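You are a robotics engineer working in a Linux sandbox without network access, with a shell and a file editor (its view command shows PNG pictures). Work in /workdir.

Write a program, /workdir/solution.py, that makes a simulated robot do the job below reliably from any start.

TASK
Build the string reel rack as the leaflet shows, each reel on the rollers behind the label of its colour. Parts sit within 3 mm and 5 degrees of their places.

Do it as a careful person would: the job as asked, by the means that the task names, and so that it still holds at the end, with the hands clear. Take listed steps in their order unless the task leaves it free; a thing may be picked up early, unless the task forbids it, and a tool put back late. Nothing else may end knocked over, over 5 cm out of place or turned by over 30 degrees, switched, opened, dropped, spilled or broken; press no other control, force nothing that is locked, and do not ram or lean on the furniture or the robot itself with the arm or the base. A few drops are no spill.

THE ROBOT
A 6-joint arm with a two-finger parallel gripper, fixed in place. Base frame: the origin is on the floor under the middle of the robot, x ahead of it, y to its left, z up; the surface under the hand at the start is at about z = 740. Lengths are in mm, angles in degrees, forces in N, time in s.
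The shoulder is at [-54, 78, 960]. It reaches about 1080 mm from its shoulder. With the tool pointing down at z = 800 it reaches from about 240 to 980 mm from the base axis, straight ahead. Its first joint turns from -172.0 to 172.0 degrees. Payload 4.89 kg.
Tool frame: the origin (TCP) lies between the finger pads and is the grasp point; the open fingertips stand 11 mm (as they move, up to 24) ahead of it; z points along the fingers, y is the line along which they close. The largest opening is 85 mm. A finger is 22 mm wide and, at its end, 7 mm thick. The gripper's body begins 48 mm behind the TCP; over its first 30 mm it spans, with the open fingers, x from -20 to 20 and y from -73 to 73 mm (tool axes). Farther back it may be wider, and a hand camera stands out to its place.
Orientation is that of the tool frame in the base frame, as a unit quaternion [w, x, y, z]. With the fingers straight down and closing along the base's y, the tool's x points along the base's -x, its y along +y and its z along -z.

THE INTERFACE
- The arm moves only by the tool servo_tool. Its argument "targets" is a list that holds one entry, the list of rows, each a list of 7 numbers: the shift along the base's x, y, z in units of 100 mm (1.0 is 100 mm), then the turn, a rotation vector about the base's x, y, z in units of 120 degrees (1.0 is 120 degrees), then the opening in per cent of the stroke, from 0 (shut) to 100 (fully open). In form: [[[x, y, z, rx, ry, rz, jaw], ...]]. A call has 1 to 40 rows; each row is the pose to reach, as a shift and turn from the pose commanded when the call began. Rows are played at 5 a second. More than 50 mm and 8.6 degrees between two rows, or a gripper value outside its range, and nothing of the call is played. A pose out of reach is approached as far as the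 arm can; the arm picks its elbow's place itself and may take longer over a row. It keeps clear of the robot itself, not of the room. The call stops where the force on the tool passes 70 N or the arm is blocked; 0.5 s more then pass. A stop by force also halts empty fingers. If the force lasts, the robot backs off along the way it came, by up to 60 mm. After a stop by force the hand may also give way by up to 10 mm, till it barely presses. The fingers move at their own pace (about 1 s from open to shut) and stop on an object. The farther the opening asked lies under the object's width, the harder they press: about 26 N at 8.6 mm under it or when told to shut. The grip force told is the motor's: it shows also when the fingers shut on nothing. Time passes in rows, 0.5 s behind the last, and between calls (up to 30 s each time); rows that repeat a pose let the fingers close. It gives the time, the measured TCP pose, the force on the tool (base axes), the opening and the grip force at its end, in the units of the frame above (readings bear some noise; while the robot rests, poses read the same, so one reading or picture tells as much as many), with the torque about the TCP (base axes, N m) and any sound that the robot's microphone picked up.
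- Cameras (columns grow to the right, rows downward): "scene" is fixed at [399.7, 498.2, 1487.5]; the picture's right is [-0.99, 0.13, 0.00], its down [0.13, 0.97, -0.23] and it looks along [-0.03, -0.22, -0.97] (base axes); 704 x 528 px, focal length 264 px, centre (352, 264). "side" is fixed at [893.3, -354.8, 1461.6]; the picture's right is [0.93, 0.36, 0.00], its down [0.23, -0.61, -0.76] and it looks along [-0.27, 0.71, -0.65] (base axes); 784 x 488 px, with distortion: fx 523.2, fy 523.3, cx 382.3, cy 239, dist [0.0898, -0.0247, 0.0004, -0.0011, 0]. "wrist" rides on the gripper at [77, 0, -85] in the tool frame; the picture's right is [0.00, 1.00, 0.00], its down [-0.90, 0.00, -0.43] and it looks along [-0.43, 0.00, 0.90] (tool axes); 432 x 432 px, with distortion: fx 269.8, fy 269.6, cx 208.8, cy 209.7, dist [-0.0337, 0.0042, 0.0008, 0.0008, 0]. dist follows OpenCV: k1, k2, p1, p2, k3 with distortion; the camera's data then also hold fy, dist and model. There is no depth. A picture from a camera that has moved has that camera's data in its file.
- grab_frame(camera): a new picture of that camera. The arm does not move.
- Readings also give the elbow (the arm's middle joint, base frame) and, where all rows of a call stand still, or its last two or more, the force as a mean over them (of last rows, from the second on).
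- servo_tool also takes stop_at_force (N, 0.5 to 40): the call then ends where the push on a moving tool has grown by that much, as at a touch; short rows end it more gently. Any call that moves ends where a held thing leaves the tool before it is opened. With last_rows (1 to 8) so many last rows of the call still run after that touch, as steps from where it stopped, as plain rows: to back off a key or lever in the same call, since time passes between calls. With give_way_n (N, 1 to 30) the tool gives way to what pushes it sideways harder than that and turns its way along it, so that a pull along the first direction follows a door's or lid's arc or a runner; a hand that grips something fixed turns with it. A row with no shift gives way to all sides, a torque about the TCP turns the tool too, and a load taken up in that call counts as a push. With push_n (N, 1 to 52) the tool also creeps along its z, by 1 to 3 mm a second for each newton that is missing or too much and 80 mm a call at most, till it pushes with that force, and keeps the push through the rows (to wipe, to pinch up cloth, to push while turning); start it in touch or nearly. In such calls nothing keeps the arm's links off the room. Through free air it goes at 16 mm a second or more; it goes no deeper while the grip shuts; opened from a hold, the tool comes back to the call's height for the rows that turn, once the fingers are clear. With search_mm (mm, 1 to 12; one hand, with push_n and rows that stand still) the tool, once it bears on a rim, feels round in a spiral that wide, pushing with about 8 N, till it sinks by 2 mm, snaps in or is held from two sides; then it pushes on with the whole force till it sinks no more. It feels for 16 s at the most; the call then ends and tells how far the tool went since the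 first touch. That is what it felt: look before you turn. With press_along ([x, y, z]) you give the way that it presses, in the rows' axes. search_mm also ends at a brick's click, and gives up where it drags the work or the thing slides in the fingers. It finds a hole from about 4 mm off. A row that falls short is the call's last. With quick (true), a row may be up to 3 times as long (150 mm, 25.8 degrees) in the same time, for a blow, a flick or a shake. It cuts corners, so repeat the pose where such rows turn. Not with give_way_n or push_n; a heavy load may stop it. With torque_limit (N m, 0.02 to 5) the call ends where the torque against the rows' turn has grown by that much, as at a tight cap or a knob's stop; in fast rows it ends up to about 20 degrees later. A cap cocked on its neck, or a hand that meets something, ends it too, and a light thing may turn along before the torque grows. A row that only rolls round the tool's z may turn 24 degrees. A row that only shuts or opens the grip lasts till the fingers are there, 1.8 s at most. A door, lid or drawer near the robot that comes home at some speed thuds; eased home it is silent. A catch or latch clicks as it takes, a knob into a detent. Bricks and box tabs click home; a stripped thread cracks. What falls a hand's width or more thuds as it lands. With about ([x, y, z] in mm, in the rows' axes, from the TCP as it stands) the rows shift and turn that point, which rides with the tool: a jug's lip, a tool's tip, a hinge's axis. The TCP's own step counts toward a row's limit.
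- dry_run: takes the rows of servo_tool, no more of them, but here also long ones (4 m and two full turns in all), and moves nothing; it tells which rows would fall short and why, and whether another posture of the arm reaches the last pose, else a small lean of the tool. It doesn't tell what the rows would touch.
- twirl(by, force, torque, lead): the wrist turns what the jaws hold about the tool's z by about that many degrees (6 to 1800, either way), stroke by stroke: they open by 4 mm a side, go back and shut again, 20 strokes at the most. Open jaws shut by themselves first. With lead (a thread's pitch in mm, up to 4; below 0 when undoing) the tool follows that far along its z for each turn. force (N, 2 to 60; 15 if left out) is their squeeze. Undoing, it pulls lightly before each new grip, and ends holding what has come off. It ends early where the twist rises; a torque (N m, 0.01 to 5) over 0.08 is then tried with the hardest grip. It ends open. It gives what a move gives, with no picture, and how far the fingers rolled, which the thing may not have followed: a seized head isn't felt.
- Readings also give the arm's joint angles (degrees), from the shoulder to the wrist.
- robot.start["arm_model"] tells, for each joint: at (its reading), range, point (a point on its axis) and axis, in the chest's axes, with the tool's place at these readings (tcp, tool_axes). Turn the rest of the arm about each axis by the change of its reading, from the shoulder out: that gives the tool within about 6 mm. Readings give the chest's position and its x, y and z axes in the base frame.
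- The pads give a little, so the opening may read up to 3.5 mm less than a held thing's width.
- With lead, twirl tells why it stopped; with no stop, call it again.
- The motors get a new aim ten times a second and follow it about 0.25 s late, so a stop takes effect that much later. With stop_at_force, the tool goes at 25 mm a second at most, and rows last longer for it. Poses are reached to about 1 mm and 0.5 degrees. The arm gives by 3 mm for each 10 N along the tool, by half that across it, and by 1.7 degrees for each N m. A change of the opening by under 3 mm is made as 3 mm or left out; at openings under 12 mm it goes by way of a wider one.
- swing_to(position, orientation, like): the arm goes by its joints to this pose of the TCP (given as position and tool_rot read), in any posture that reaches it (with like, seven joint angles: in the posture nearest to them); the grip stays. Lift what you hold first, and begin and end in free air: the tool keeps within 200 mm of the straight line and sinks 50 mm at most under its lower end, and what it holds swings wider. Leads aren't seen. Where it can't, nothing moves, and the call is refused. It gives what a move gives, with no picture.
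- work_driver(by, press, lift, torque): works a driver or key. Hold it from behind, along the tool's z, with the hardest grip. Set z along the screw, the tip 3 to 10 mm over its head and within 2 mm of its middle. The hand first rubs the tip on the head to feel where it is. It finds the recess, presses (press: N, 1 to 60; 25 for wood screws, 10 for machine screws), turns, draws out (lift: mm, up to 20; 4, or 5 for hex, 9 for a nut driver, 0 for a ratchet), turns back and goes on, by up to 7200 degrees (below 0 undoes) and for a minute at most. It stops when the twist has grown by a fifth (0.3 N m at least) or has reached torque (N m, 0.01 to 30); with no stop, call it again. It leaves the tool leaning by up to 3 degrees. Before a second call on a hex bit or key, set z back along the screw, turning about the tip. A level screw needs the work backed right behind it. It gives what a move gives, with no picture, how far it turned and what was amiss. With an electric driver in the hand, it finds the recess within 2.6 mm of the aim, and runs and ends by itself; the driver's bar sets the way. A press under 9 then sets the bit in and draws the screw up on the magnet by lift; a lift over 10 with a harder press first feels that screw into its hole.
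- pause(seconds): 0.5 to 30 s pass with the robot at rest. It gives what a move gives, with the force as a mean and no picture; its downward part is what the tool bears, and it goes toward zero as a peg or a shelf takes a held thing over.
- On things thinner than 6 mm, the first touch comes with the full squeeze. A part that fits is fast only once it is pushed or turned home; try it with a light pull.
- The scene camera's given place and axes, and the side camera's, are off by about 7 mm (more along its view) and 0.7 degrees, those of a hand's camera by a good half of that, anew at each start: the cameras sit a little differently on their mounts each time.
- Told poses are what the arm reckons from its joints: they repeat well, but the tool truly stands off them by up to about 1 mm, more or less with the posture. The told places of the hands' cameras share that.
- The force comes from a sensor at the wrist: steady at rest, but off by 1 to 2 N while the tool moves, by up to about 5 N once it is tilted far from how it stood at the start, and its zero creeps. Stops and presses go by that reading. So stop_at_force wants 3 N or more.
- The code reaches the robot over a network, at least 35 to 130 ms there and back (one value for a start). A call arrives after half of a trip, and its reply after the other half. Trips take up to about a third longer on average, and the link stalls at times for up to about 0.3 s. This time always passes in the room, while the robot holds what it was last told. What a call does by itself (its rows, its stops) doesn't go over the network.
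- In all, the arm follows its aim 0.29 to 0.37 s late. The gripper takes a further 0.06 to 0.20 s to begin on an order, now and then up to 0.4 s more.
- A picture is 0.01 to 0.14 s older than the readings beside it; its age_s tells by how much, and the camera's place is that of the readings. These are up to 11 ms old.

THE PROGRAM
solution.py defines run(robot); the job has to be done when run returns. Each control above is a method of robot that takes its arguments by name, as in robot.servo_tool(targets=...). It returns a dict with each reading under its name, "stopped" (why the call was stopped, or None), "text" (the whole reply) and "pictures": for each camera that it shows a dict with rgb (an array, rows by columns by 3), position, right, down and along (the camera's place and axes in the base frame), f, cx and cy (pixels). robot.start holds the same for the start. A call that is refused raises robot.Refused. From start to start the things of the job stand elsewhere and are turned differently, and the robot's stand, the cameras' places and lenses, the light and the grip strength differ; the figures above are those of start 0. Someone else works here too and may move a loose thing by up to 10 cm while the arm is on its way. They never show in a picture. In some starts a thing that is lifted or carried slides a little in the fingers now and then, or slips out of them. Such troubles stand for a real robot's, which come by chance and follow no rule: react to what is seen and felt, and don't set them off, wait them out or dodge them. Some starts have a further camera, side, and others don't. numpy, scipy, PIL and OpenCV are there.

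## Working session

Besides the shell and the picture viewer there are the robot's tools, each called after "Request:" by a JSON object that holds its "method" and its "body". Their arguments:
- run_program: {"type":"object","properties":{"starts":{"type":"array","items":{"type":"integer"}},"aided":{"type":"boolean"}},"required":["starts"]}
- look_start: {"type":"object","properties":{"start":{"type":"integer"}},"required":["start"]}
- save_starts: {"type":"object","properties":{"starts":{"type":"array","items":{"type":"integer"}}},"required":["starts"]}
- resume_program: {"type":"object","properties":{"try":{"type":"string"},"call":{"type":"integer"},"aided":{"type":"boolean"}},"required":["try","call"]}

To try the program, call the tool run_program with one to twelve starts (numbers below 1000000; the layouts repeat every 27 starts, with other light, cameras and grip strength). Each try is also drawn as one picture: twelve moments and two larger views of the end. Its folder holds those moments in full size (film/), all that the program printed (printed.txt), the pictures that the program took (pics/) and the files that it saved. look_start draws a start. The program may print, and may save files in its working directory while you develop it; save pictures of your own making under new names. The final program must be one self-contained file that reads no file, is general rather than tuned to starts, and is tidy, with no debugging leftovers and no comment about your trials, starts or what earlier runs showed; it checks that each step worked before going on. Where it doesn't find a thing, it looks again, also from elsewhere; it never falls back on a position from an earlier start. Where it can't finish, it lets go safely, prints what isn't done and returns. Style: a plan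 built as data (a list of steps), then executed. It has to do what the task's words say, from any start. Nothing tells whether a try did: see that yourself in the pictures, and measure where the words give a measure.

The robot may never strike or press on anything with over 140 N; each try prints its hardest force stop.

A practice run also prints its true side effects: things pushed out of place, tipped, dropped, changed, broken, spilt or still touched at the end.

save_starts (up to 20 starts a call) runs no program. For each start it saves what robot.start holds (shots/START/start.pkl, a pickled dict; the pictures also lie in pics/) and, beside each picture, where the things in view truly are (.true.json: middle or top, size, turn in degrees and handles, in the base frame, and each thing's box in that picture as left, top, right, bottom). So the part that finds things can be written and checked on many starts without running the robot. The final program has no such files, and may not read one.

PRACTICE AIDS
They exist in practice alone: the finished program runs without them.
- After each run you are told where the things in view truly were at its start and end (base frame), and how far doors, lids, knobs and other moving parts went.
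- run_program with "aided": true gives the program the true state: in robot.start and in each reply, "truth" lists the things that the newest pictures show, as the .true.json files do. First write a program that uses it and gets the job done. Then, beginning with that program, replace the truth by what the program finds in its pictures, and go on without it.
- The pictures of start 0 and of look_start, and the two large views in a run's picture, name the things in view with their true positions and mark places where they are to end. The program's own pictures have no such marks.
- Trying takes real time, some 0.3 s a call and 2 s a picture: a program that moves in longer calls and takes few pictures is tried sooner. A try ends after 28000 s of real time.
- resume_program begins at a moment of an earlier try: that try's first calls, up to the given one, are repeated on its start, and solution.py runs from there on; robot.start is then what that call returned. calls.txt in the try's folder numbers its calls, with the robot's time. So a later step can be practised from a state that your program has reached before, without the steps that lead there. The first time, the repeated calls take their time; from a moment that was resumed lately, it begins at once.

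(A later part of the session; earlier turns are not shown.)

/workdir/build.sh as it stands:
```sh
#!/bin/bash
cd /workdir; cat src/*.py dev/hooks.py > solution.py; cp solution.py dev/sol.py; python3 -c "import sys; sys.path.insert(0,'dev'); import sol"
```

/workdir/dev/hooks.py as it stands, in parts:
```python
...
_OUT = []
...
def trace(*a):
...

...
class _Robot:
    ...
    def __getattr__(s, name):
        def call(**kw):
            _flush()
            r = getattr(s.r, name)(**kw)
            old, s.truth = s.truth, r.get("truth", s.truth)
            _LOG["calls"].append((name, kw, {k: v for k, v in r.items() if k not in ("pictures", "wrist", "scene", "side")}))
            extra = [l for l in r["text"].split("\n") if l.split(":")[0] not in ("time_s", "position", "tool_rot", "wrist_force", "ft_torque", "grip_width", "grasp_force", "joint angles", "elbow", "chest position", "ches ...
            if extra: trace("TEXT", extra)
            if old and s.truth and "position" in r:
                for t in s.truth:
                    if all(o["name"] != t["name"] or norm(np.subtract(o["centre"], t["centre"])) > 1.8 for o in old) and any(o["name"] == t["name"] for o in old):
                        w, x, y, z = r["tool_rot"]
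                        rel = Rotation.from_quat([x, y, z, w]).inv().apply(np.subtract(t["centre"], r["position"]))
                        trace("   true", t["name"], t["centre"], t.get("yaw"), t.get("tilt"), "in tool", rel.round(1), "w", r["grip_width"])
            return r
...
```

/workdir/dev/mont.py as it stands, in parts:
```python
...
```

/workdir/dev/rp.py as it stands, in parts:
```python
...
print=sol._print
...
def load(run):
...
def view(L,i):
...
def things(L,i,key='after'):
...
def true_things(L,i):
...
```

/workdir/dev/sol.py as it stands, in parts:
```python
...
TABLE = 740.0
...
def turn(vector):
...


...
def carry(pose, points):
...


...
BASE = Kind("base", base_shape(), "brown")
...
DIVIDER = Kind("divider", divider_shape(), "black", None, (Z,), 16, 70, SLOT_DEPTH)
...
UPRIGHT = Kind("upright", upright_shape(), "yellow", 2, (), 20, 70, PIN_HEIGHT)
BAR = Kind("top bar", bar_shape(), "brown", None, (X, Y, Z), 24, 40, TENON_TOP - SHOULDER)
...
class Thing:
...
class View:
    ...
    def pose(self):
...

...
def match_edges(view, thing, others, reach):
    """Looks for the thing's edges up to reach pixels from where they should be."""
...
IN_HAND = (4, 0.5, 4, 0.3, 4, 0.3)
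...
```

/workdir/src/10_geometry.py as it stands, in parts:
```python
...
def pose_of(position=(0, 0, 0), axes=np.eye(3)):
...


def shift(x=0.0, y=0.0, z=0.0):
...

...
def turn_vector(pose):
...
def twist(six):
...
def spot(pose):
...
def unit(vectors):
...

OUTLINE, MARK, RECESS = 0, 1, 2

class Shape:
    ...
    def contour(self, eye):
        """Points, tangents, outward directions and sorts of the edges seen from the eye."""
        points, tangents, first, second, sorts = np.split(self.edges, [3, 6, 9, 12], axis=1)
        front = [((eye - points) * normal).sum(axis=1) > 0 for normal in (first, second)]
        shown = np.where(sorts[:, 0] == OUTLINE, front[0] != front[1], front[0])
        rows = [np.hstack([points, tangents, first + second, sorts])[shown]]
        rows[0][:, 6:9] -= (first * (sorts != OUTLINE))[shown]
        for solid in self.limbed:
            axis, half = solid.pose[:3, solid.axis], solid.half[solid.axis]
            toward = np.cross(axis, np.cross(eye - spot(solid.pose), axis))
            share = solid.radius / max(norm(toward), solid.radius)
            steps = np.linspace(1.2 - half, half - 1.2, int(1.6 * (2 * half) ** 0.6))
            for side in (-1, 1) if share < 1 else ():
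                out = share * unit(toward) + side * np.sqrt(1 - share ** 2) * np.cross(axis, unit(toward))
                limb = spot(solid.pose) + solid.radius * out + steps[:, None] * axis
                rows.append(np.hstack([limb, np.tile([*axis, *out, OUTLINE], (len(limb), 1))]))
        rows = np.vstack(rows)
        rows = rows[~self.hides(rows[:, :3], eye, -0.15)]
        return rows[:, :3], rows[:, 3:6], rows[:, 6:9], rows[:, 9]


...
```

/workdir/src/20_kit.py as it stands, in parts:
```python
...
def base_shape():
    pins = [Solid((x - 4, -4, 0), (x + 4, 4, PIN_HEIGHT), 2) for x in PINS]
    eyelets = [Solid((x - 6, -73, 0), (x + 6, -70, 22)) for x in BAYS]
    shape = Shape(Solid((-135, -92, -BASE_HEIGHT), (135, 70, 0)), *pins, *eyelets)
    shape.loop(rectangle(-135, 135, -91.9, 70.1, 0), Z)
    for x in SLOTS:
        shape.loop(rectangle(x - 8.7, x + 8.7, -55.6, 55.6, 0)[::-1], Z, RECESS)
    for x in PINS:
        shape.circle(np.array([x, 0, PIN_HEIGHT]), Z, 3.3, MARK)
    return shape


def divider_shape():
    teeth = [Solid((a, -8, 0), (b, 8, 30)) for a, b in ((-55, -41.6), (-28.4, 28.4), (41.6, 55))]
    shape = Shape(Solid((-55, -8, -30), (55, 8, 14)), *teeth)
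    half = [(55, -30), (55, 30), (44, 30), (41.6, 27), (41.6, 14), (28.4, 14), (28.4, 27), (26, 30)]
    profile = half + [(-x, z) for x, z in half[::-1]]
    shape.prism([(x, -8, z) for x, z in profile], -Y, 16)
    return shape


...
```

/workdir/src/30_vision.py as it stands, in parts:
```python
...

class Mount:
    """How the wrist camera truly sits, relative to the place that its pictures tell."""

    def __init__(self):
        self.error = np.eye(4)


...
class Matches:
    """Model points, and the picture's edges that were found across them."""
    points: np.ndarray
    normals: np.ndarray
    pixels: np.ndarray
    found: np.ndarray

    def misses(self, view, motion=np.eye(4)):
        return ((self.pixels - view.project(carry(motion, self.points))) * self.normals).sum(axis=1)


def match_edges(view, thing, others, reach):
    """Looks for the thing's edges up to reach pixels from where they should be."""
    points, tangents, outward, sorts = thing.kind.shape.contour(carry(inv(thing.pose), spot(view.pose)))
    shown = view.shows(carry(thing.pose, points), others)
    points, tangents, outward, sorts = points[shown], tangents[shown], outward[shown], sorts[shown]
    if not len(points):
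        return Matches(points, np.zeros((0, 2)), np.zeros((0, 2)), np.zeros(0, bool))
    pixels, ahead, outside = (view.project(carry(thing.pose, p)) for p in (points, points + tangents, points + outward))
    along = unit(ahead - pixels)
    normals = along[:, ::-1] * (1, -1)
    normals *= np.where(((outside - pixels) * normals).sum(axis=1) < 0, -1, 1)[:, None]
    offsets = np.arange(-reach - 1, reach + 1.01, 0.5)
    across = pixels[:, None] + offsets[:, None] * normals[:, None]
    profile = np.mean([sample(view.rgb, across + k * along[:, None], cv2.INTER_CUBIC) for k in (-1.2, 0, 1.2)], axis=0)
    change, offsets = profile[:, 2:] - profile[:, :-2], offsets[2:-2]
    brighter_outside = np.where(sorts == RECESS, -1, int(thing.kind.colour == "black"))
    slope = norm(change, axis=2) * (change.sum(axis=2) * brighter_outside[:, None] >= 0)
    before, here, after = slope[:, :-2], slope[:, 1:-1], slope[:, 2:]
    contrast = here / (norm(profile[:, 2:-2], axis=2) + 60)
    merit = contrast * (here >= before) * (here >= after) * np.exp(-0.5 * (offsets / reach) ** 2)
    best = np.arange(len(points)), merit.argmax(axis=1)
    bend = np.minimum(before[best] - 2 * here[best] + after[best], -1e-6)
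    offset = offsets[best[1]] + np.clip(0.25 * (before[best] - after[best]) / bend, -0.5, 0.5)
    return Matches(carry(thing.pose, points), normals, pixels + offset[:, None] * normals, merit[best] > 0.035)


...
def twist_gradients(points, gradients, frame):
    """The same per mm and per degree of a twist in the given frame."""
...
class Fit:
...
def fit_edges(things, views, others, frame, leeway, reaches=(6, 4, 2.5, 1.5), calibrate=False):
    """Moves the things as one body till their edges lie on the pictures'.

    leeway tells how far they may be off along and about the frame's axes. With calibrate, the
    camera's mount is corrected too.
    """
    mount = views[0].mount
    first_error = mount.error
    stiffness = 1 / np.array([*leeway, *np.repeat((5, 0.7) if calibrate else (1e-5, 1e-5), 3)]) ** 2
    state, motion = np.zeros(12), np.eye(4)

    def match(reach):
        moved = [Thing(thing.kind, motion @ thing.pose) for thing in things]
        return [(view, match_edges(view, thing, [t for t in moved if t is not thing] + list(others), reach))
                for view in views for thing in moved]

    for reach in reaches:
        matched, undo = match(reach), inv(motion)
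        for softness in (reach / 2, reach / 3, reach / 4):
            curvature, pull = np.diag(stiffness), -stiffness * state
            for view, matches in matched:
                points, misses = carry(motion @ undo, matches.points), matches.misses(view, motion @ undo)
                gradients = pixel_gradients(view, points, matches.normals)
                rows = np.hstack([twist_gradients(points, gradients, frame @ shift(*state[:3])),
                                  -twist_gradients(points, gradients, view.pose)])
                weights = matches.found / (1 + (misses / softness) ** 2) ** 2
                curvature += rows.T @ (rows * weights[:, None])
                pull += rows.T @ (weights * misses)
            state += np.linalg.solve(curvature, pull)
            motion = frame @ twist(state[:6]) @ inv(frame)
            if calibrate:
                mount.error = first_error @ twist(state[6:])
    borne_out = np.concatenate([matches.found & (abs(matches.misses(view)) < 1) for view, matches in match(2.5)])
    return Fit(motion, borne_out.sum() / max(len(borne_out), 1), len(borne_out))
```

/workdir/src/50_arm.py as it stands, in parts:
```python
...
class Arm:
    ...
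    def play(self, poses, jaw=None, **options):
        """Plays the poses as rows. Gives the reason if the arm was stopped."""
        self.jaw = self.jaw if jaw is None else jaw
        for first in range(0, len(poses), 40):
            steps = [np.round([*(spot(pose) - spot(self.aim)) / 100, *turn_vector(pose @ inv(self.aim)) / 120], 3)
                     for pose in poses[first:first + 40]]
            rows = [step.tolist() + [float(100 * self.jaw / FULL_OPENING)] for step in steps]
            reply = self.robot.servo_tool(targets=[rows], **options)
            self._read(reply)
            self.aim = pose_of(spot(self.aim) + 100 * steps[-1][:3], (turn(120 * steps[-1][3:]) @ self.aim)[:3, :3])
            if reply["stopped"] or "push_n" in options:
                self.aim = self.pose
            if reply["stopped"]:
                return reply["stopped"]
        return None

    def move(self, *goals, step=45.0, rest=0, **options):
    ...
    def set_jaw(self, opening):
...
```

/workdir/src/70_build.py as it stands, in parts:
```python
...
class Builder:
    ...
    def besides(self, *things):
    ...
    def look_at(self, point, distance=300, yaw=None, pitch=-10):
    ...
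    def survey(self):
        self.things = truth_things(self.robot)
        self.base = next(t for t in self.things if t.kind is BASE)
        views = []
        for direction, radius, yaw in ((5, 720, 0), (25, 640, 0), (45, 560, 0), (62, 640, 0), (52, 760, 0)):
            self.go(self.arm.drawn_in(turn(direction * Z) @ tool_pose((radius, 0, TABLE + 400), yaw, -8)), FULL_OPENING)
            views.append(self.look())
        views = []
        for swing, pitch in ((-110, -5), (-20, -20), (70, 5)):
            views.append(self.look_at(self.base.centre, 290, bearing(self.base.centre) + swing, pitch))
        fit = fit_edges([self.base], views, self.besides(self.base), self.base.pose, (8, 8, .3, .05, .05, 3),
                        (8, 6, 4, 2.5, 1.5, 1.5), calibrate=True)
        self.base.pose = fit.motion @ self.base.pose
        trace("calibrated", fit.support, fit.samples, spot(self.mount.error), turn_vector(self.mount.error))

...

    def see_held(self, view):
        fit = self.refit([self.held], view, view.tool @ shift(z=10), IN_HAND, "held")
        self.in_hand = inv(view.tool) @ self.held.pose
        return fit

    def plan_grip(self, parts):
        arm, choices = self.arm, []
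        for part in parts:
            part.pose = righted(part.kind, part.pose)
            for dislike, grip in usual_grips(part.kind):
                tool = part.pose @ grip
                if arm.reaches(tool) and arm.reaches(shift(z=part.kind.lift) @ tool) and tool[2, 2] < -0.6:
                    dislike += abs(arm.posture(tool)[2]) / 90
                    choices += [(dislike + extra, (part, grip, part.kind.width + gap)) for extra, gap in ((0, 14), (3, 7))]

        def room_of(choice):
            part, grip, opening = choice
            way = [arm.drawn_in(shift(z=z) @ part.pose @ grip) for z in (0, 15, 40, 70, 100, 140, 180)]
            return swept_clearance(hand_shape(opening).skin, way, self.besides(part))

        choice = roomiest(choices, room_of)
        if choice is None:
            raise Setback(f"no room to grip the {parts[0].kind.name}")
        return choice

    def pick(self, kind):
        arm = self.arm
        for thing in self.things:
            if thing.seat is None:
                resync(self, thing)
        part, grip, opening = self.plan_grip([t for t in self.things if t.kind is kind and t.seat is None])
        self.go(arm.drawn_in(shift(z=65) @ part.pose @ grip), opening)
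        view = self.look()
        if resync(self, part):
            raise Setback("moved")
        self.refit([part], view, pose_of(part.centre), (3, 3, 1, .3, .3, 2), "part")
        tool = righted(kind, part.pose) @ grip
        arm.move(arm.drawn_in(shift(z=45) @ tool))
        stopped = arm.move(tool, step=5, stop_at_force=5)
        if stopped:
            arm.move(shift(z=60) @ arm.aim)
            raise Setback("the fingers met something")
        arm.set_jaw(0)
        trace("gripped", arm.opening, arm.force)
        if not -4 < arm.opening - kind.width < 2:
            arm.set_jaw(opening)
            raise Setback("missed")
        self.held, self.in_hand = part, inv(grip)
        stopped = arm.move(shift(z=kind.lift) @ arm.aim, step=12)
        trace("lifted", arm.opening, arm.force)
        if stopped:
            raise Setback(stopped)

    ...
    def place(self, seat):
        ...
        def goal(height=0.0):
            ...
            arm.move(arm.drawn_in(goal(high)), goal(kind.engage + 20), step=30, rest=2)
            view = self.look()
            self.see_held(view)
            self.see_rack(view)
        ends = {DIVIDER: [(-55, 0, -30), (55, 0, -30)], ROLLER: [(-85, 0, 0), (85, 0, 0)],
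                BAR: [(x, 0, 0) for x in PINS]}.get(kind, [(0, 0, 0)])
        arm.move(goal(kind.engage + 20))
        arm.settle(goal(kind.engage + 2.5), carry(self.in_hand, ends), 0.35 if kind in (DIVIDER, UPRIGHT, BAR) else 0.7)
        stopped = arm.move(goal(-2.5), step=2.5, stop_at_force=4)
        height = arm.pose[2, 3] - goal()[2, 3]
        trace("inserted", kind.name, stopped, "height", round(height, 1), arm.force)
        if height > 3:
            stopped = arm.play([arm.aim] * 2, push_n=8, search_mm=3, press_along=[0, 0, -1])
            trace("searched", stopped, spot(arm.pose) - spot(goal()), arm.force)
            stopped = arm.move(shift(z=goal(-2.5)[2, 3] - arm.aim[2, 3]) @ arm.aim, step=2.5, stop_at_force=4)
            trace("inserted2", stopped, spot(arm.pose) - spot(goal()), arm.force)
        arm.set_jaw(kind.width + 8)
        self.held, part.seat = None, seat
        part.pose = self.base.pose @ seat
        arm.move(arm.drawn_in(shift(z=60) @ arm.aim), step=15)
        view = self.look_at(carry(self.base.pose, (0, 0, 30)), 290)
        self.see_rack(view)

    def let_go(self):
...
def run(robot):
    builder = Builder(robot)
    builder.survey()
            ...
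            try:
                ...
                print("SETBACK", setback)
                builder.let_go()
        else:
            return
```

View /workdir/dev/a.png

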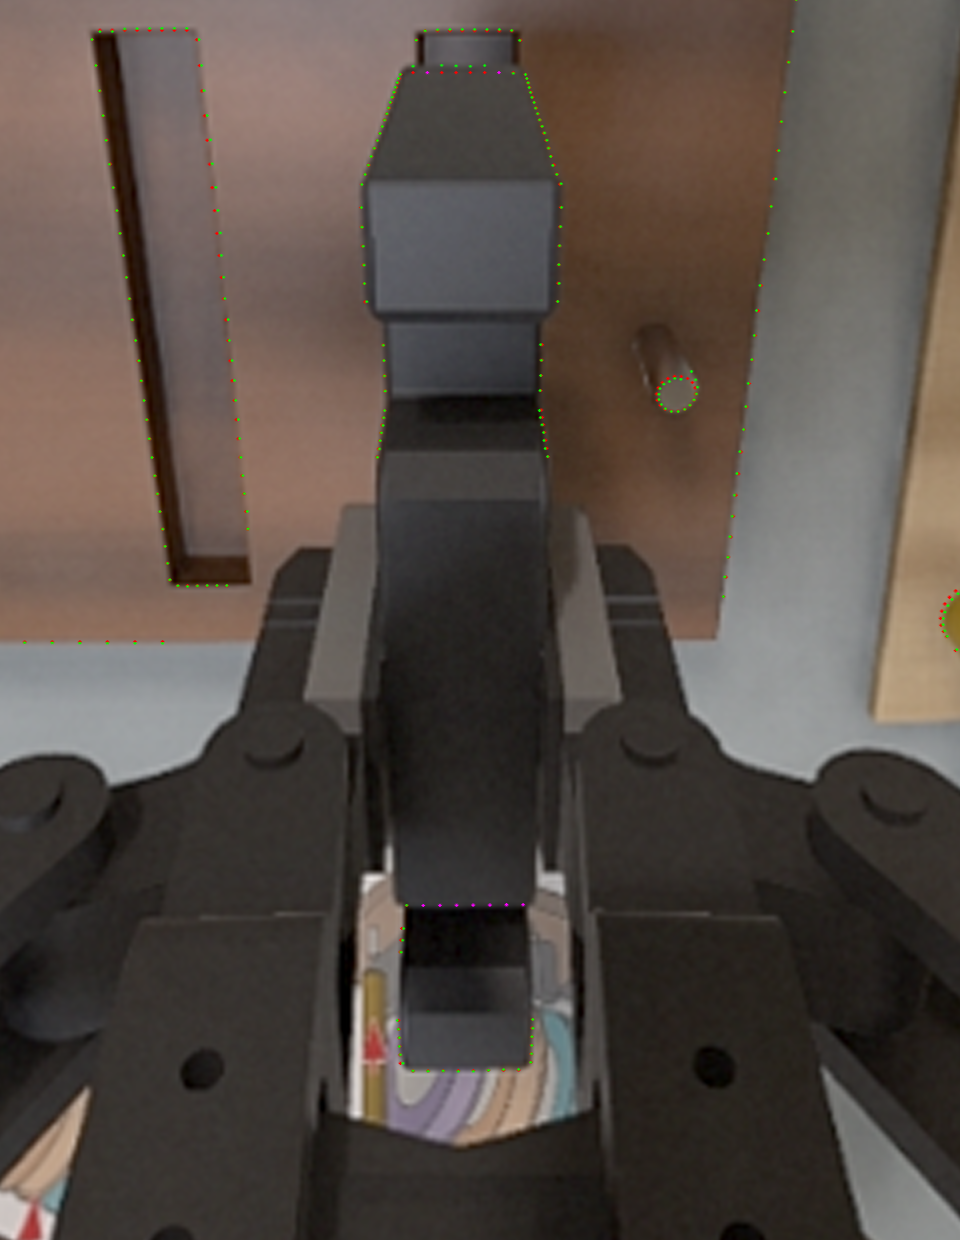

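```bash
cd /workdir && python3 - <<'E'
import re
p='src/10_geometry.py'; s=open(p).read()
s=s.replace("OUTLINE, MARK, RECESS = 0, 1, 2","OUTLINE, MARK, RECESS, CREASE = range(4)")
old=s[s.index("        front = [((eye - points)"):s.index("        for solid in self.limbed:")]
new='''        facing = np.array([(unit(eye - points) * normal).sum(axis=1, keepdims=True) for normal in (first, second)])
        sorts = np.where((sorts == OUTLINE) & (facing.min(axis=0) > 0.12), CREASE, sorts)
        shown = np.where(sorts == OUTLINE, facing.prod(axis=0) < 0, facing[0] > 0)[:, 0]
        rows = [np.hstack([points, tangents, second + first * (sorts == OUTLINE), sorts])[shown]]
'''
s=s.replace(old,new); open(p,'w').write(s)
p='src/30_vision.py'; s=open(p).read()
s=s.replace("    found: np.ndarray\n","    found: np.ndarray\n    sorts: np.ndarray\n")
s=s.replace("np.zeros((0, 2)), np.zeros(0, bool))","np.zeros((0, 2)), np.zeros(0, bool), sorts)")
s=s.replace("merit[best] > 0.035)","merit[best] > 0.035, sorts)")
s=s.replace('np.where(sorts == RECESS, -1, int(thing.kind.colour == "black"))','np.where(sorts == RECESS, -1, (sorts == OUTLINE) * (thing.kind.colour == "black"))')
s=s.replace("(1e-5, 1e-5), 3)]) ** 2","(1e-5, 1e-5), 3), SWELL]) ** 2").replace("np.zeros(12)","np.zeros(13)")
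s=s.replace("matches.misses(view, motion @ undo)\n","matches.misses(view, motion @ undo)\n                misses -= state[12] * (matches.sorts == OUTLINE)\n")
s=s.replace("-twist_gradients(points, gradients, view.pose)])","-twist_gradients(points, gradients, view.pose), (matches.sorts == OUTLINE)[:, None]])")
s=s.replace("twist(state[6:])","twist(state[6:12])")
s=s.replace("np.concatenate([matches.found & (abs(matches.misses(view)) < 1) for view, matches in match(2.5)])","np.concatenate([(matches.found & (abs(matches.misses(view)) < 1))[matches.sorts != CREASE]\n                                for view, matches in match(2.5)])\n    trace('swell', state[12])")
s=s.replace("class Mount:","SWELL = 1.0\n\n\nclass Mount:")
open(p,'w').write(s)
E
./build.sh; cd dev; cat > t.py <<'E'
from rp import *
L=load('008')
tr={10:(1.7,25.2),13:(2.7,25.5),17:(1.1,25.8),20:(1.1,32.1),23:(-3,17.8),26:(-2.9,20.4)}
for sw in (1e-4,1):
  sol.SWELL=sw
  for i in tr:
    v=view(L,i); ts=things(L,i); h=[t for t in ts if t.held][0]
    if i==20: h.pose=shift(z=-4)@h.pose
    f=fit_edges([h],[v],[t for t in ts if t is not h],v.tool@shift(z=10),IN_HAND)
    p=inv(v.tool)@f.motion@h.pose
    print(i,round(f.support,2),spot(p),tr[i],sol._OUT[-1],turn_vector(inv(v.tool)@f.motion@v.tool))
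  for i in (8,9,12,15,16,19,22,25):
    v=view(L,i); ts=things(L,i); h=min(ts,key=lambda t:norm((t.centre-spot(v.tool))[:2]))
    f=fit_edges([h],[v],[t for t in ts if t is not h],pose_of(h.centre),(3,3,1,.3,.3,2)); h.pose=f.motion@h.pose
    T=min(true_things(L,i),key=lambda t:norm(t.centre-h.centre))
    print('pick',i,round(f.support,2),v.tool[:3,:3].T@(h.centre-T.centre),sol._OUT[-1])
E
python3 t.py
```

```text
10 0.87 [ 0.06 -0.04 26.06] (1.7, 25.2) [0] swell -0.0 [ 0.05 -0.59 -0.01]
13 0.85 [ 0.64  0.1  26.28] (2.7, 25.5) [0] swell -0.0 [ 0.09 -0.62  0.01]
17 0.79 [-1.01  0.27 26.59] (1.1, 25.8) [0] swell -0.0 [ 0.02 -0.58 -0.02]
20 0.81 [-0.61  0.17 33.04] (1.1, 32.1) [0] swell -0.0 [-0.   -0.49 -0.09]
23 0.79 [-3.51  0.8  16.89] (-3, 17.8) [0] swell 0.0 [-0.    0.1  -0.05]
26 0.84 [-3.85  0.44 19.28] (-2.9, 20.4) [0] swell 0.0 [-0.   -0.01 -0.02]
pick 8 0.96 [-1.43 -0.17  1.01] [0] swell -0.0
pick 9 1.0 [-1.17  0.06  1.07] [0] swell -0.0
pick 12 0.87 [-1.41  0.89  0.44] [0] swell -0.0
pick 15 0.99 [-0.85 -0.77  0.71] [0] swell -0.0
pick 16 1.0 [-0.77 -0.    1.06] [0] swell -0.0
pick 19 1.0 [-0.46 -0.49  1.23] [0] swell -0.0
pick 22 0.86 [-0.92  1.   -0.5 ] [0] swell -0.0
pick 25 0.89 [-0.22  1.45 -0.66] [0] swell -0.0
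10 0.9 [ 0.47 -0.04 25.4 ] (1.7, 25.2) [0] swell -0.32 [ 0.03 -0.28 -0.02]
13 0.85 [ 0.98  0.11 25.78] (2.7, 25.5) [0] swell -0.22 [ 0.1  -0.39  0.01]
17 0.76 [-0.67  0.28 26.05] (1.1, 25.8) [0] swell -0.16 [-0.02 -0.27  0.01]
20 0.79 [-0.63  0.17 33.07] (1.1, 32.1) [0] swell -0.0 [ 0.   -0.51 -0.09]
23 0.79 [-3.51  0.8  16.91] (-3, 17.8) [0] swell 0.02 [-0.    0.09 -0.05]
26 0.85 [-3.8   0.45 19.54] (-2.9, 20.4) [0] swell 0.1 [-0.   -0.17 -0.03]
pick 8 0.96 [-1.4  -0.17  0.94] [0] swell -0.03
pick 9 1.0 [-1.11  0.05  0.9 ] [0] swell -0.06
pick 12 0.87 [-1.23  0.89  0.02] [0] swell -0.13
pick 15 1.0 [-0.84 -0.77  0.68] [0] swell -0.01
pick 16 1.0 [-0.71 -0.    0.95] [0] swell -0.05
pick 19 1.0 [-0.37 -0.48  1.05] [0] swell -0.07
pick 22 0.86 [-0.93  1.   -0.52] [0] swell -0.03
pick 25 0.89 [-0.18  1.47 -0.76] [0] swell -0.12
```

```bash
cd /workdir/dev; cat > t.py <<'E'
from rp import *
L=load('008')
for sw in (1e-4,1):
 sol.SWELL=sw
 for ids in ([5,6,7],[0,1,2,3,4,5,6,7],[5,6,7,10],[0,1,2,3,4,5,6,7,10],[0,1,2,3,4]):
    L['m'].error=L['mount'].copy()
    vs=[view(L,i) for i in ids]; ts=things(L,10); b=[t for t in ts if t.kind is BASE][0]
    f=fit_edges([b],vs,[t for t in ts if t is not b],b.pose,(8,8,1,.1,.1,3),(2.5,1.5,1.5),True); b.pose=f.motion@b.pose
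    e=L['m'].error
    v=view(L,10); d=inv(v.tool)@v.pose@inv(v.told)@v.tool
    print(ids,round(f.support,2),f.samples,spot(e),turn_vector(e),spot(b.pose),turn_vector(b.pose),'at tip',carry(d,(0,0,40))-(0,0,40),sol._OUT[-1])
    for v in vs:
        m=match_edges(v,b,[t for t in ts if t is not b],1.5); r=m.misses(v)
        print('    ',[ (int(k),round(float(np.mean(r[m.found&(m.sorts==k)])),2),round(float(np.std(r[m.found&(m.sorts==k)])),2)) for k in np.unique(m.sorts[m.found])]) if len(ids)==9 else 0
E
python3 t.py
```

```text
[5, 6, 7] 1.0 1219 [ 1.33  2.16 -4.41] [-0.06  0.32 -0.12] [675.61 350.61 762.44] [ -0.02  -0.06 -47.45] at tip [-0.17  2.16 -4.99] [0] swell 0.0
[0, 1, 2, 3, 4, 5, 6, 7] 1.0 2410 [ 1.06  2.21 -4.51] [-0.04  0.31  0.24] [675.64 350.5  762.39] [ -0.01  -0.01 -47.81] at tip [-0.15  1.78 -5.09] [0] swell 0.0
[5, 6, 7, 10] 0.99 1480 [ 0.32  2.48 -4.11] [0.01 0.44 0.2 ] [675.59 350.5  762.36] [  0.01  -0.06 -47.75] at tip [-0.44  1.39 -4.77] [0] swell 0.0
[0, 1, 2, 3, 4, 5, 6, 7, 10] 0.99 2673 [ 0.88  2.13 -4.14] [-0.04  0.33  0.24] [675.56 350.49 762.15] [  0.02  -0.04 -47.8 ] at tip [-0.22  1.66 -4.71] [0] swell 0.0
     [(0, -0.05, 0.09), (1, -0.32, 0.09), (2, 0.04, 0.14), (3, 0.03, 0.61)]
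     [(0, 0.05, 0.11), (1, -0.35, 0.15), (2, -0.16, 0.19), (3, -0.18, 0.37)]
     [(0, -0.18, 0.19), (1, -0.26, 0.28), (2, -0.01, 0.32), (3, -0.09, 0.36)]
     [(0, -0.06, 0.08), (1, -0.42, 0.1), (2, -0.04, 0.16), (3, -0.17, 0.15)]
     [(0, -0.1, 0.42), (1, -0.24, 0.31), (2, -0.07, 0.27), (3, -0.15, 0.08)]
     [(0, 0.23, 0.27), (1, -0.35, 0.54), (2, -0.11, 0.2)]
     [(0, 0.06, 0.33), (1, -0.44, 0.18), (2, -0.05, 0.16)]
     [(0, -0.18, 0.4), (1, -0.43, 0.27), (2, -0.03, 0.17)]
     [(0, 0.18, 0.54), (1, -0.12, 0.57), (2, -0.13, 0.32)]
[0, 1, 2, 3, 4] 1.0 1192 [ 0.45  2.04 -4.62] [-0.06  0.26  0.31] [676.09 349.43 762.46] [  0.    -0.01 -47.88] at tip [ 0.03  1.02 -5.12] [0] swell 0.0
[5, 6, 7] 1.0 1219 [ 1.35  2.12 -4.57] [-0.07  0.31 -0.16] [675.61 350.6  762.4 ] [ -0.01  -0.05 -47.42] at tip [-0.08  2.19 -5.13] [0] swell 0.12
[0, 1, 2, 3, 4, 5, 6, 7] 1.0 2410 [ 1.02  2.15 -4.59] [-0.06  0.32  0.24] [675.64 350.49 762.37] [ -0.01  -0.   -47.81] at tip [-0.08  1.75 -5.15] [0] swell 0.09
[5, 6, 7, 10] 0.99 1480 [ 0.39  2.44 -4.18] [0.   0.43 0.21] [675.59 350.49 762.36] [  0.01  -0.06 -47.77] at tip [-0.39  1.41 -4.83] [0] swell 0.06
[0, 1, 2, 3, 4, 5, 6, 7, 10] 0.99 2673 [ 0.88  2.09 -4.31] [-0.05  0.33  0.24] [675.58 350.48 762.21] [  0.01  -0.03 -47.81] at tip [-0.14  1.66 -4.87] [0] swell 0.09
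     [(0, -0.01, 0.09), (1, -0.32, 0.11), (2, 0.04, 0.13), (3, 0.04, 0.63)]
     [(0, 0.08, 0.11), (1, -0.35, 0.16), (2, -0.17, 0.19), (3, -0.2, 0.36)]
     [(0, -0.12, 0.19), (1, -0.26, 0.29), (2, -0.01, 0.3), (3, -0.11, 0.36)]
     [(0, -0.03, 0.08), (1, -0.42, 0.09), (2, -0.02, 0.15), (3, -0.19, 0.15)]
     [(0, -0.06, 0.44), (1, -0.24, 0.31), (2, -0.07, 0.26), (3, -0.16, 0.08)]
     [(0, 0.26, 0.27), (1, -0.36, 0.57), (2, -0.11, 0.21)]
     [(0, 0.09, 0.33), (1, -0.44, 0.2), (2, -0.06, 0.15)]
     [(0, -0.15, 0.39), (1, -0.43, 0.25), (2, -0.03, 0.17)]
     [(0, 0.24, 0.53), (1, -0.13, 0.6), (2, -0.14, 0.35)]
[0, 1, 2, 3, 4] 1.0 1192 [ 0.55  2.03 -4.69] [-0.07  0.26  0.31] [676.13 349.56 762.46] [  0.    -0.01 -47.87] at tip [ 0.04  1.12 -5.2 ] [0] swell 0.03
```

```bash
cd /workdir/dev; cat > t.py <<'E'
from rp import *
L=load('008')
L['m'].error=twist([0.88,2.1,-4.3,-0.05,0.33,0.24])
for i in (10,13,17):
    v=view(L,i); ts=things(L,i); h=[t for t in ts if t.held][0]
    f=fit_edges([h],[v],[t for t in ts if t is not h],v.tool@shift(z=10),IN_HAND); h.pose=f.motion@h.pose
    p=inv(v.tool)@h.pose; print(i,spot(p),p[:3,2]*57.3)
    m=match_edges(v,h,[],3); loc=carry(inv(h.pose),m.points); r=m.misses(v)
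    for key in sorted({(round(x,1),round(z,1)) for x,y,z in loc if abs(y)<7.5}):
        k=(abs(loc[:,0]-key[0])<.2)&(abs(loc[:,2]-key[1])<.2)&(abs(loc[:,1])<7.5)
        print('   ',[float(a) for a in key],m.sorts[k][0],m.found[k].sum(),(r[k]*m.normals[k,1]).round(1))
    for s in(-1,1):
        k=(loc[:,1]*s>7.5)&m.found&(m.sorts==0); print('   side',r[k].round(1))
print([t for t in L['views'][10]['truth'] if 'divider' in t['name']][0])
E
python3 t.py
```

```text
10 [ 0.58 -0.26 25.15] [  0.42   0.14 -57.3 ]
    [-55.0, 30.0] 0.0 8 [-0.8 -0.7 -0.6 -0.4 -0.4 -0.5 -0.5 -0.6]
    [-44.0, 30.0] 3.0 7 [1.1 0.4 0.2 0.3 0.2 0.2 0.1 0.2]
    [-41.6, 27.0] 3.0 8 [-2.  -2.1 -2.1 -2.1 -2.2 -2.1 -2.2 -2.3]
    [-26.0, 30.0] 0.0 1 [-1.1  3.   2.1  2.1  2.9  2.9 -1.7 -0.3]
    [26.0, 30.0] 3.0 4 [0.2 0.2 0.1 0.2]
    [28.4, 27.0] 3.0 8 [-2.  -2.  -2.1 -2.1 -2.1 -2.2 -2.2 -2.2]
    [44.0, 30.0] 3.0 8 [-0.3 -0.4 -0.3 -0.4 -0.4 -0.4 -0.4 -0.4]
    [55.0, -30.0] 0.0 6 [ 1.   0.4 -1.  -0.8 -0.9 -1.1  2.  -0.9]
    [55.0, 30.0] 3.0 8 [ 0.   0.  -0.  -0.  -0.1 -0.  -0.   0. ]
   side [-0.2 -0.1 -0.1 -0.2 -0.4 -0.4 -0.4 -0.4 -0.4 -0.4 -0.4 -0.4 -0.3 -0.3 -0.6 -0.6 -0.9 -0.5  0.1  0.1  0.1 -0.1  0.1  0.2 -0.4 -0.2 -0.2 -0.2 -0.7 -0.7 -0.8 -0.5 -0.6 -0.8 -0.5 -0.3 -0.3 -0.4 -0.3
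 -0.3 -0.5]
   side [-0.6 -0.1  0.2  0.1  0.1  0.4 -0.3 -0.4 -0.4 -0.3 -0.4 -0.4 -0.3 -0.2 -0.1 -0.  -0.1 -0.1 -0.1 -0.2 -0.3 -0.3 -0.2 -0.3 -0.8 -0.7 -0.7 -0.7 -0.7 -0.7 -0.7 -0.6 -0.6 -0.5 -0.5 -0.4 -0.4 -0.3 -0.3
 -0.3 -0.3 -0.3]
13 [ 1.18 -0.12 25.37] [  0.16   0.29 -57.3 ]
    [-55.0, 30.0] 0.0 8 [-0.3 -0.3 -0.4 -0.4 -0.4 -0.4 -0.5 -0.5]
    [-44.0, 30.0] 3.0 7 [1.  0.8 0.8 0.7 0.8 0.7 0.7 0.7]
    [-41.6, 27.0] 3.0 8 [-2.  -2.  -1.4 -1.1 -1.1 -1.2 -1.2 -1.3]
    [-26.0, 30.0] 0.0 5 [0.5 3.1 3.1 3.  3.  2.9 3.  0. ]
    [26.0, 30.0] 3.0 4 [0.3 0.4 0.3 0.3]
    [28.4, 27.0] 3.0 8 [-1.8 -1.9 -1.9 -1.9 -1.9 -2.  -2.  -2. ]
    [44.0, 30.0] 3.0 8 [-0.3 -0.1 -0.1 -0.1 -0.1 -0.1  0.  -0.1]
    [55.0, -30.0] 0.0 6 [ 1.1 -0.7 -0.6 -0.7 -0.7 -0.8 -0.4 -0.6]
    [55.0, 30.0] 3.0 8 [ 0.5 -0.3 -0.4  0.3 -0.4  0.1 -0.1 -0. ]
   side [-0.3 -0.2 -0.3 -0.4 -0.4 -0.5 -0.5 -0.7 -0.7 -1.1 -1.2 -1.2 -1.1 -1.1 -1.2 -1.2 -1.1 -0.5 -0.   0.2 -0.2  0.1 -0.  -0.4 -0.3 -0.3 -0.2 -0.5 -0.5 -0.3 -0.3 -0.4 -0.2 -0.2 -0.2 -0.3 -0.3 -0.3 -0.3
 -0.5]
   side [-0.3  0.5  0.1  0.1  0.2  0.2  0.1 -0.  -0.3 -0.3 -0.3 -0.4 -0.3 -0.3 -0.4 -0.3 -0.2 -0.1 -0.1 -0.1 -0.1 -0.1 -0.2 -0.3 -0.3 -0.2 -0.2 -0.8 -0.7 -0.7 -0.7 -0.6 -0.6 -0.6 -0.6 -0.5 -0.5 -0.4 -0.3
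 -0.3 -0.3 -0.2 -0.2 -0.2 -0.4]
17 [-0.79  0.02 26.14] [  0.52  -0.04 -57.3 ]
    [-55.0, -30.0] 0.0 4 [-1.7  1.1 -1.6 -1.8 -1.5 -2.4  0.9 -0.4]
    [-55.0, 30.0] 3.0 8 [-0.1 -0.1  0.1  0.   0.1  0.3  0.1  0.1]
    [-44.0, 30.0] 3.0 8 [-0.4 -0.4 -0.4 -0.4 -0.4 -0.4 -0.4 -0.4]
    [-28.4, 27.0] 3.0 8 [-1.4 -1.4 -1.4 -1.3 -1.4 -1.2 -1.4 -1.2]
    [-26.0, 30.0] 3.0 4 [0.4 0.4 0.4 0.5]
    [26.0, 30.0] 0.0 5 [ 0.7  3.1  3.1  3.1  3.1  3.1  3.1 -0.4]
    [41.6, 27.0] 3.0 8 [-1.1 -1.8 -0.9 -1.  -1.1 -1.1 -1.  -1. ]
    [44.0, 30.0] 3.0 7 [0.9 0.8 0.8 0.8 1.  0.8 0.9 0.7]
    [55.0, 30.0] 0.0 8 [-0.1 -0.1 -0.1 -0.1  0.  -0.1 -0.1 -0.1]
   side [-0.2  0.1  0.1  0.1  0.  -0.   0.   0.1 -0.1 -0.3 -0.2 -0.1 -0.2 -0.1 -0.2 -0.2 -0.1 -0.1  0.1  0.   0.1  0.   0.2  0.1  0.1  0.3  0.3  0.3 -0.3 -0.3 -0.3 -0.3 -0.3 -0.2 -0.3 -0.3 -0.3 -0.1 -0.1
 -0.  -0.1 -0.  -0.1  0.  -0.  -0. ]
   side [ 0.3  0.2  0.1  0.1 -0.2 -0.7 -0.7 -1.1 -1.1 -1.1 -1.1  0.1  0.2  0.  -0.1 -0.   0.  -0.1 -0.1 -0.1 -0.  -0.3 -0.3 -0.3 -0.2 -0.2 -0.3 -0.2 -0.1 -0.2 -0.2  0.1 -0.  -0.4]
{'name': 'black divider', 'centre': [405.0, 644.0, 778.0], 'size': [16.0, 110.0, 60.0], 'yaw': 76.0, 'tilt': 0, 'foot_top_z': [748.0, 808.0]}
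```

```bash
cd /workdir; sed -i 's/(41.6, 27), (41.6, 14), (28.4, 14), (28.4, 27)/(41.6, 26), (41.6, 14), (28.4, 14), (28.4, 26)/; s/PIN_HEIGHT\]), Z, 3.3, MARK/PIN_HEIGHT]), Z, 3.0, MARK/' src/20_kit.py; ./build.sh; cd dev; cat > t.py <<'E'
from rp import *
L=load('008')
L['m'].error=twist([0.88,2.1,-4.3,-0.05,0.33,0.24])
tr={10:(1.7,25.2),13:(2.7,25.5),17:(1.1,25.8),20:(1.1,32.1),23:(-3,17.8),26:(-2.9,20.4)}
for lee in (4,.3,.05):
  for i in tr:
    v=view(L,i); ts=things(L,i,'before'); h=[t for t in ts if t.held][0]
    if i==20: h.pose=shift(z=-6)@h.pose
    f=fit_edges([h],[v],[t for t in ts if t is not h],v.tool@shift(z=10),(4,.5,4,.3,lee,.3))
    p=inv(v.tool)@f.motion@h.pose
    print(i,round(f.support,2),spot(p),tr[i],sol._OUT[-1],turn_vector(inv(v.tool)@f.motion@v.tool),carry(p,(0,0,-30)))
E
python3 t.py
```

```text
10 0.87 [ 0.37 -0.26 25.49] (1.7, 25.2) [0] swell -0.22 [ 0.05 -0.61  0.06] [ 0.05 -0.28 55.49]
13 0.79 [ 1.27 -0.1  25.02] (2.7, 25.5) [0] swell -0.35 [ 0.19 -0.2   0.09] [ 1.17 -0.2  55.02]
17 0.77 [-0.58  0.01 25.63] (1.1, 25.8) [0] swell -0.2 [-0.04 -0.5   0.03] [-0.84  0.03 55.63]
20 0.77 [-0.4  -0.05 31.9 ] (1.1, 32.1) [0] swell -0.1 [-0.05 -1.27  0.03] [-1.06 -0.02 61.9 ]
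23 0.79 [-3.42  0.5  16.76] (-3, 17.8) [0] swell 0.03 [-0.02 -0.33 -0.  ] [-3.59  0.51 46.76]
26 0.84 [-3.72  0.16 19.28] (-2.9, 20.4) [0] swell 0.09 [-0.01  0.52 -0.01] [-3.45  0.16 49.28]
10 0.9 [ 0.81 -0.24 24.94] (1.7, 25.2) [0] swell -0.45 [ 0.06 -0.2   0.04] [ 0.7  -0.27 54.94]
13 0.81 [ 1.42 -0.09 24.9 ] (2.7, 25.5) [0] swell -0.42 [ 0.18 -0.07  0.09] [ 1.38 -0.18 54.9 ]
17 0.8 [-0.2   0.02 25.28] (1.1, 25.8) [0] swell -0.38 [-0.09 -0.16  0.06] [-0.29  0.06 55.28]
20 0.77 [ 0.52 -0.07 30.95] (1.1, 32.1) [0] swell -0.54 [-0.06 -0.44  0.09] [ 0.29 -0.04 60.95]
23 0.78 [-3.52  0.5  16.4 ] (-3, 17.8) [0] swell -0.04 [-0.02 -0.08 -0.  ] [-3.56  0.52 46.4 ]
26 0.88 [-3.57  0.16 19.84] (-2.9, 20.4) [0] swell 0.17 [-0.01  0.11 -0.01] [-3.52  0.16 49.84]
10 0.83 [ 1.03 -0.22 24.68] (1.7, 25.2) [0] swell -0.54 [ 0.05 -0.01  0.03] [ 1.03 -0.24 54.68]
13 0.81 [ 1.49 -0.08 24.84] (2.7, 25.5) [0] swell -0.45 [ 0.17 -0.    0.09] [ 1.48 -0.17 54.84]
17 0.8 [ 0.09  0.01 24.98] (1.1, 25.8) [0] swell -0.48 [-0.1  -0.    0.07] [ 0.09  0.06 54.98]
20 0.69 [ 0.63 -0.1  30.6 ] (1.1, 32.1) [0] swell -0.56 [-0.01 -0.01  0.09] [ 0.62 -0.1  60.6 ]
23 0.78 [-3.52  0.5  16.43] (-3, 17.8) [0] swell -0.03 [-0.02 -0.    0.  ] [-3.52  0.51 46.43]
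26 0.88 [-3.53  0.16 19.98] (-2.9, 20.4) [0] swell 0.19 [-0.01  0.   -0.01] [-3.53  0.17 49.98]
```

```bash
cd /workdir && python3 - <<'E'
p='src/50_arm.py'; s=open(p).read()
old=s[s.index('            if reply["stopped"] or "push_n" in options:'):s.index('            if reply["stopped"]:\n                return')]
new='''            if "row's line" in (reply["stopped"] or ""):
                way = unit(steps[-1][:3])
                self.aim = pose_of(way * (way @ (spot(self.pose) - spot(self.aim)))) @ self.aim
            elif reply["stopped"] or "push_n" in options:
                self.aim = self.pose
'''
s=s.replace(old,new); open(p,'w').write(s)
p='src/70_build.py'; s=open(p).read()
s=s.replace('''        views = []
        for swing''','''        for swing''')
old=s[s.index("    def see_held"):s.index("    def plan_grip")]
new='''    def see_held(self, view):
        part, frame = self.held, view.tool @ shift(z=10)
        leeway = (4, 0.5, 4, 0.3, 0.1, 0.3) if part.kind is not UPRIGHT else (2, 0.5, 4, 1, 1, 0.01)
        fits = []
        for slide in (0, 5, 10, 15):
            fit = fit_edges([Thing(part.kind, shift(z=-slide) @ part.pose)], [view], self.besides(part), frame, leeway)
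            fits.append((fit.support - slide / 500, fit.samples, fit.motion @ shift(z=-slide)))
        support, samples, motion = max(fits, key=lambda f: f[0])
        d = inv(frame) @ motion @ frame
        part.pose = motion @ part.pose
        self.in_hand = inv(view.tool) @ part.pose
        trace("fit held", np.round([f[0] for f in fits], 2), samples, spot(d), turn_vector(d), "centre", carry(inv(view.tool), part.centre))

'''
s=s.replace(old,new)
s=s.replace('''        self.held, self.in_hand = part, inv(grip)
''','''        self.held, self.in_hand = part, turn(turn_vector(inv(arm.pose) @ tool) * Y) @ inv(grip)
''')
old=s[s.index("        stopped = arm.move(goal(-2.5), step=2.5, stop_at_force=4)"):s.index("        arm.set_jaw(kind.width + 8)")]
new='''        before = spot(arm.pose) - spot(goal())
        stopped = arm.move(goal(-5), step=2.5, stop_at_force=10 if kind in (DIVIDER, UPRIGHT, BAR) else 5)
        height = arm.pose[2, 3] - goal()[2, 3]
        trace("inserted", kind.name, bool(stopped), "before", before @ arm.pose[:3, :3], "after", (spot(arm.pose) - spot(goal())) @ arm.pose[:3, :3], arm.force)
        if height > 3:
            stopped = arm.play([arm.aim] * 2, push_n=8, search_mm=2, press_along=[0, 0, -1])
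            trace("searched", stopped, (spot(arm.pose) - spot(goal())) @ arm.pose[:3, :3], arm.force)
            stopped = arm.move(shift(z=goal(-4)[2, 3] - arm.aim[2, 3]) @ arm.aim, step=2.5, stop_at_force=6)
            trace("inserted2", stopped, (spot(arm.pose) - spot(goal())) @ arm.pose[:3, :3], arm.force)
'''
s=s.replace(old,new)
s=s.replace('''                builder.let_go()
''','''                builder.let_go()
                builder.look_at(spot(builder.arm.pose) * (1, 1, 0) + (0, 0, TABLE), 380)
''')
s=s.replace("        else:\n            return\n","")
open(p,'w').write(s)
p='dev/hooks.py'; s=open(p).read()
s=s.replace('"taken", "truth")','"taken", "truth", "mean force")')
open(p,'w').write(s)
E
./build.sh
```

```text
(no output)
```

Request:
{"method": "run_program", "body": {"starts": [1,2], "aided": true}}

```text
start 1: the program ran to its end; ended at 385 s after 210 calls; force stops 0; side effects: none; picture: runs/009_start1/film.png
truly, at the start (base frame, mm): reel rack base middle [565.0, 403.0, 763.0], turned -48.0 degrees; black divider middle [399.0, 762.0, 778.0], turned -154.0 degrees; black divider middle [349.0, 867.0, 770.0], turned 143.0 degrees; black divider middle [245.0, 806.0, 770.0], turned -117.0 degrees; black divider middle [453.0, 624.0, 778.0], turned 128.0 degrees; steel roller middle [269.0, 523.0, 758.0], turned -135.0 degrees; yellow upright middle [474.0, 569.0, 841.0], turned -45.0 degrees; steel roller middle [308.0, 562.0, 758.0], turned -135.0 degrees; yellow upright middle [524.0, 619.0, 841.0], turned -45.0 degrees; wooden top bar middle [349.0, 603.0, 763.0], turned -45.0 degrees; teal string reel middle [796.0, 202.0, 808.0], turned -135.0 degrees; orange string reel middle [846.0, 153.0,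 808.0], turned -135.0 degrees; purple string reel middle [750.0, 255.0, 808.0], turned -135.0 degrees; rack parts board middle [359.0, 614.0, 754.0], turned -45.0 degrees
truly, at the end (base frame, mm): reel rack base middle [565.0, 403.0, 763.0], turned -48.0 degrees; black divider middle [519.0, 471.0, 780.0], turned 132.0 degrees; black divider middle [591.0, 390.0, 780.0], turned 132.0 degrees; black divider middle [555.0, 431.0, 780.0], turned 132.0 degrees; black divider middle [627.0, 350.0, 780.0], turned 132.0 degrees; steel roller middle [547.0, 387.0, 800.0], turned 42.0 degrees; yellow upright middle [650.0, 324.0, 855.0], turned 27.0 degrees; steel roller middle [600.0, 434.0, 800.0], turned 42.0 degrees; yellow upright middle [496.0, 497.0, 855.0], turned -123.0 degrees; wooden top bar middle [574.0, 411.0, 937.0], turned 132.0 degrees; teal string reel middle [537.0, 451.0, 855.0], turned -138.0 degrees; orange string reel middle [573.0, 411.0, 855.0], turned -138.0 degrees; purple string reel middle [609.0, 370.0, 856.0], turned -138.0 degrees; reel rack leaflet middle [817.0, 619.0, 873.0], turned -32.0 degrees; reel board middle [798.0, 204.0, 771.0], turned -45.0 degrees; rack parts board middle [359.0, 614.0, 754.0], turned -45.0 degrees
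real 585 cpu 11

start 2: the program ran to its end; ended at 400 s after 221 calls; force stops 0; side effects: none; picture: runs/009_start2/film.png
truly, at the start (base frame, mm): reel rack base middle [579.0, 150.0, 763.0], turned -154.0 degrees; black divider middle [428.0, 469.0, 778.0], turned -70.0 degrees; black divider middle [351.0, 517.0, 778.0], turned 94.0 degrees; black divider middle [258.0, 592.0, 770.0], turned -41.0 degrees; black divider middle [474.0, 584.0, 770.0], turned -118.0 degrees; steel roller middle [269.0, 311.0, 758.0], turned -135.0 degrees; yellow upright middle [474.0, 357.0, 841.0], turned -45.0 degrees; steel roller middle [308.0, 350.0, 758.0], turned -135.0 degrees; yellow upright middle [524.0, 407.0, 841.0], turned -45.0 degrees; wooden top bar middle [349.0, 391.0, 763.0], turned -45.0 degrees; teal string reel middle [796.0, -10.0, 808.0], turned -135.0 degrees; orange string reel middle [846.0, -59.0, 808.0], turned -135.0 degrees; purple string reel middle [750.0, 43.0, 808.0], turned -135.0 degrees; reel board middle [798.0, -8.0, 771.0], turned -45.0 degrees
truly, at the end (base frame, mm): reel rack base middle [579.0, 150.0, 763.0], turned -154.0 degrees; black divider middle [608.0, 152.0, 780.0], turned -155.0 degrees; black divider middle [560.0, 129.0, 780.0], turned 25.0 degrees; black divider middle [657.0, 176.0, 780.0], turned -155.0 degrees; black divider middle [511.0, 106.0, 780.0], turned -154.0 degrees; steel roller middle [569.0, 173.0, 800.0], turned -65.0 degrees; yellow upright middle [479.0, 90.0, 855.0], turned -67.0 degrees; steel roller middle [599.0, 109.0, 800.0], turned -65.0 degrees; yellow upright middle [689.0, 191.0, 855.0], turned 145.0 degrees; wooden top bar middle [585.0, 141.0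, 937.0], turned 26.0 degrees; teal string reel middle [633.0, 164.0, 855.0], turned 115.0 degrees; orange string reel middle [584.0, 141.0, 855.0], turned 115.0 degrees; purple string reel middle [535.0, 118.0, 855.0], turned 115.0 degrees; reel board middle [798.0, -8.0, 771.0], turned -45.0 degrees; reel rack leaflet middle [781.0, 402.0, 873.0], turned -40.0 degrees; rack parts board middle [359.0, 402.0, 754.0], turned -45.0 degrees
real 616 cpu 11
```

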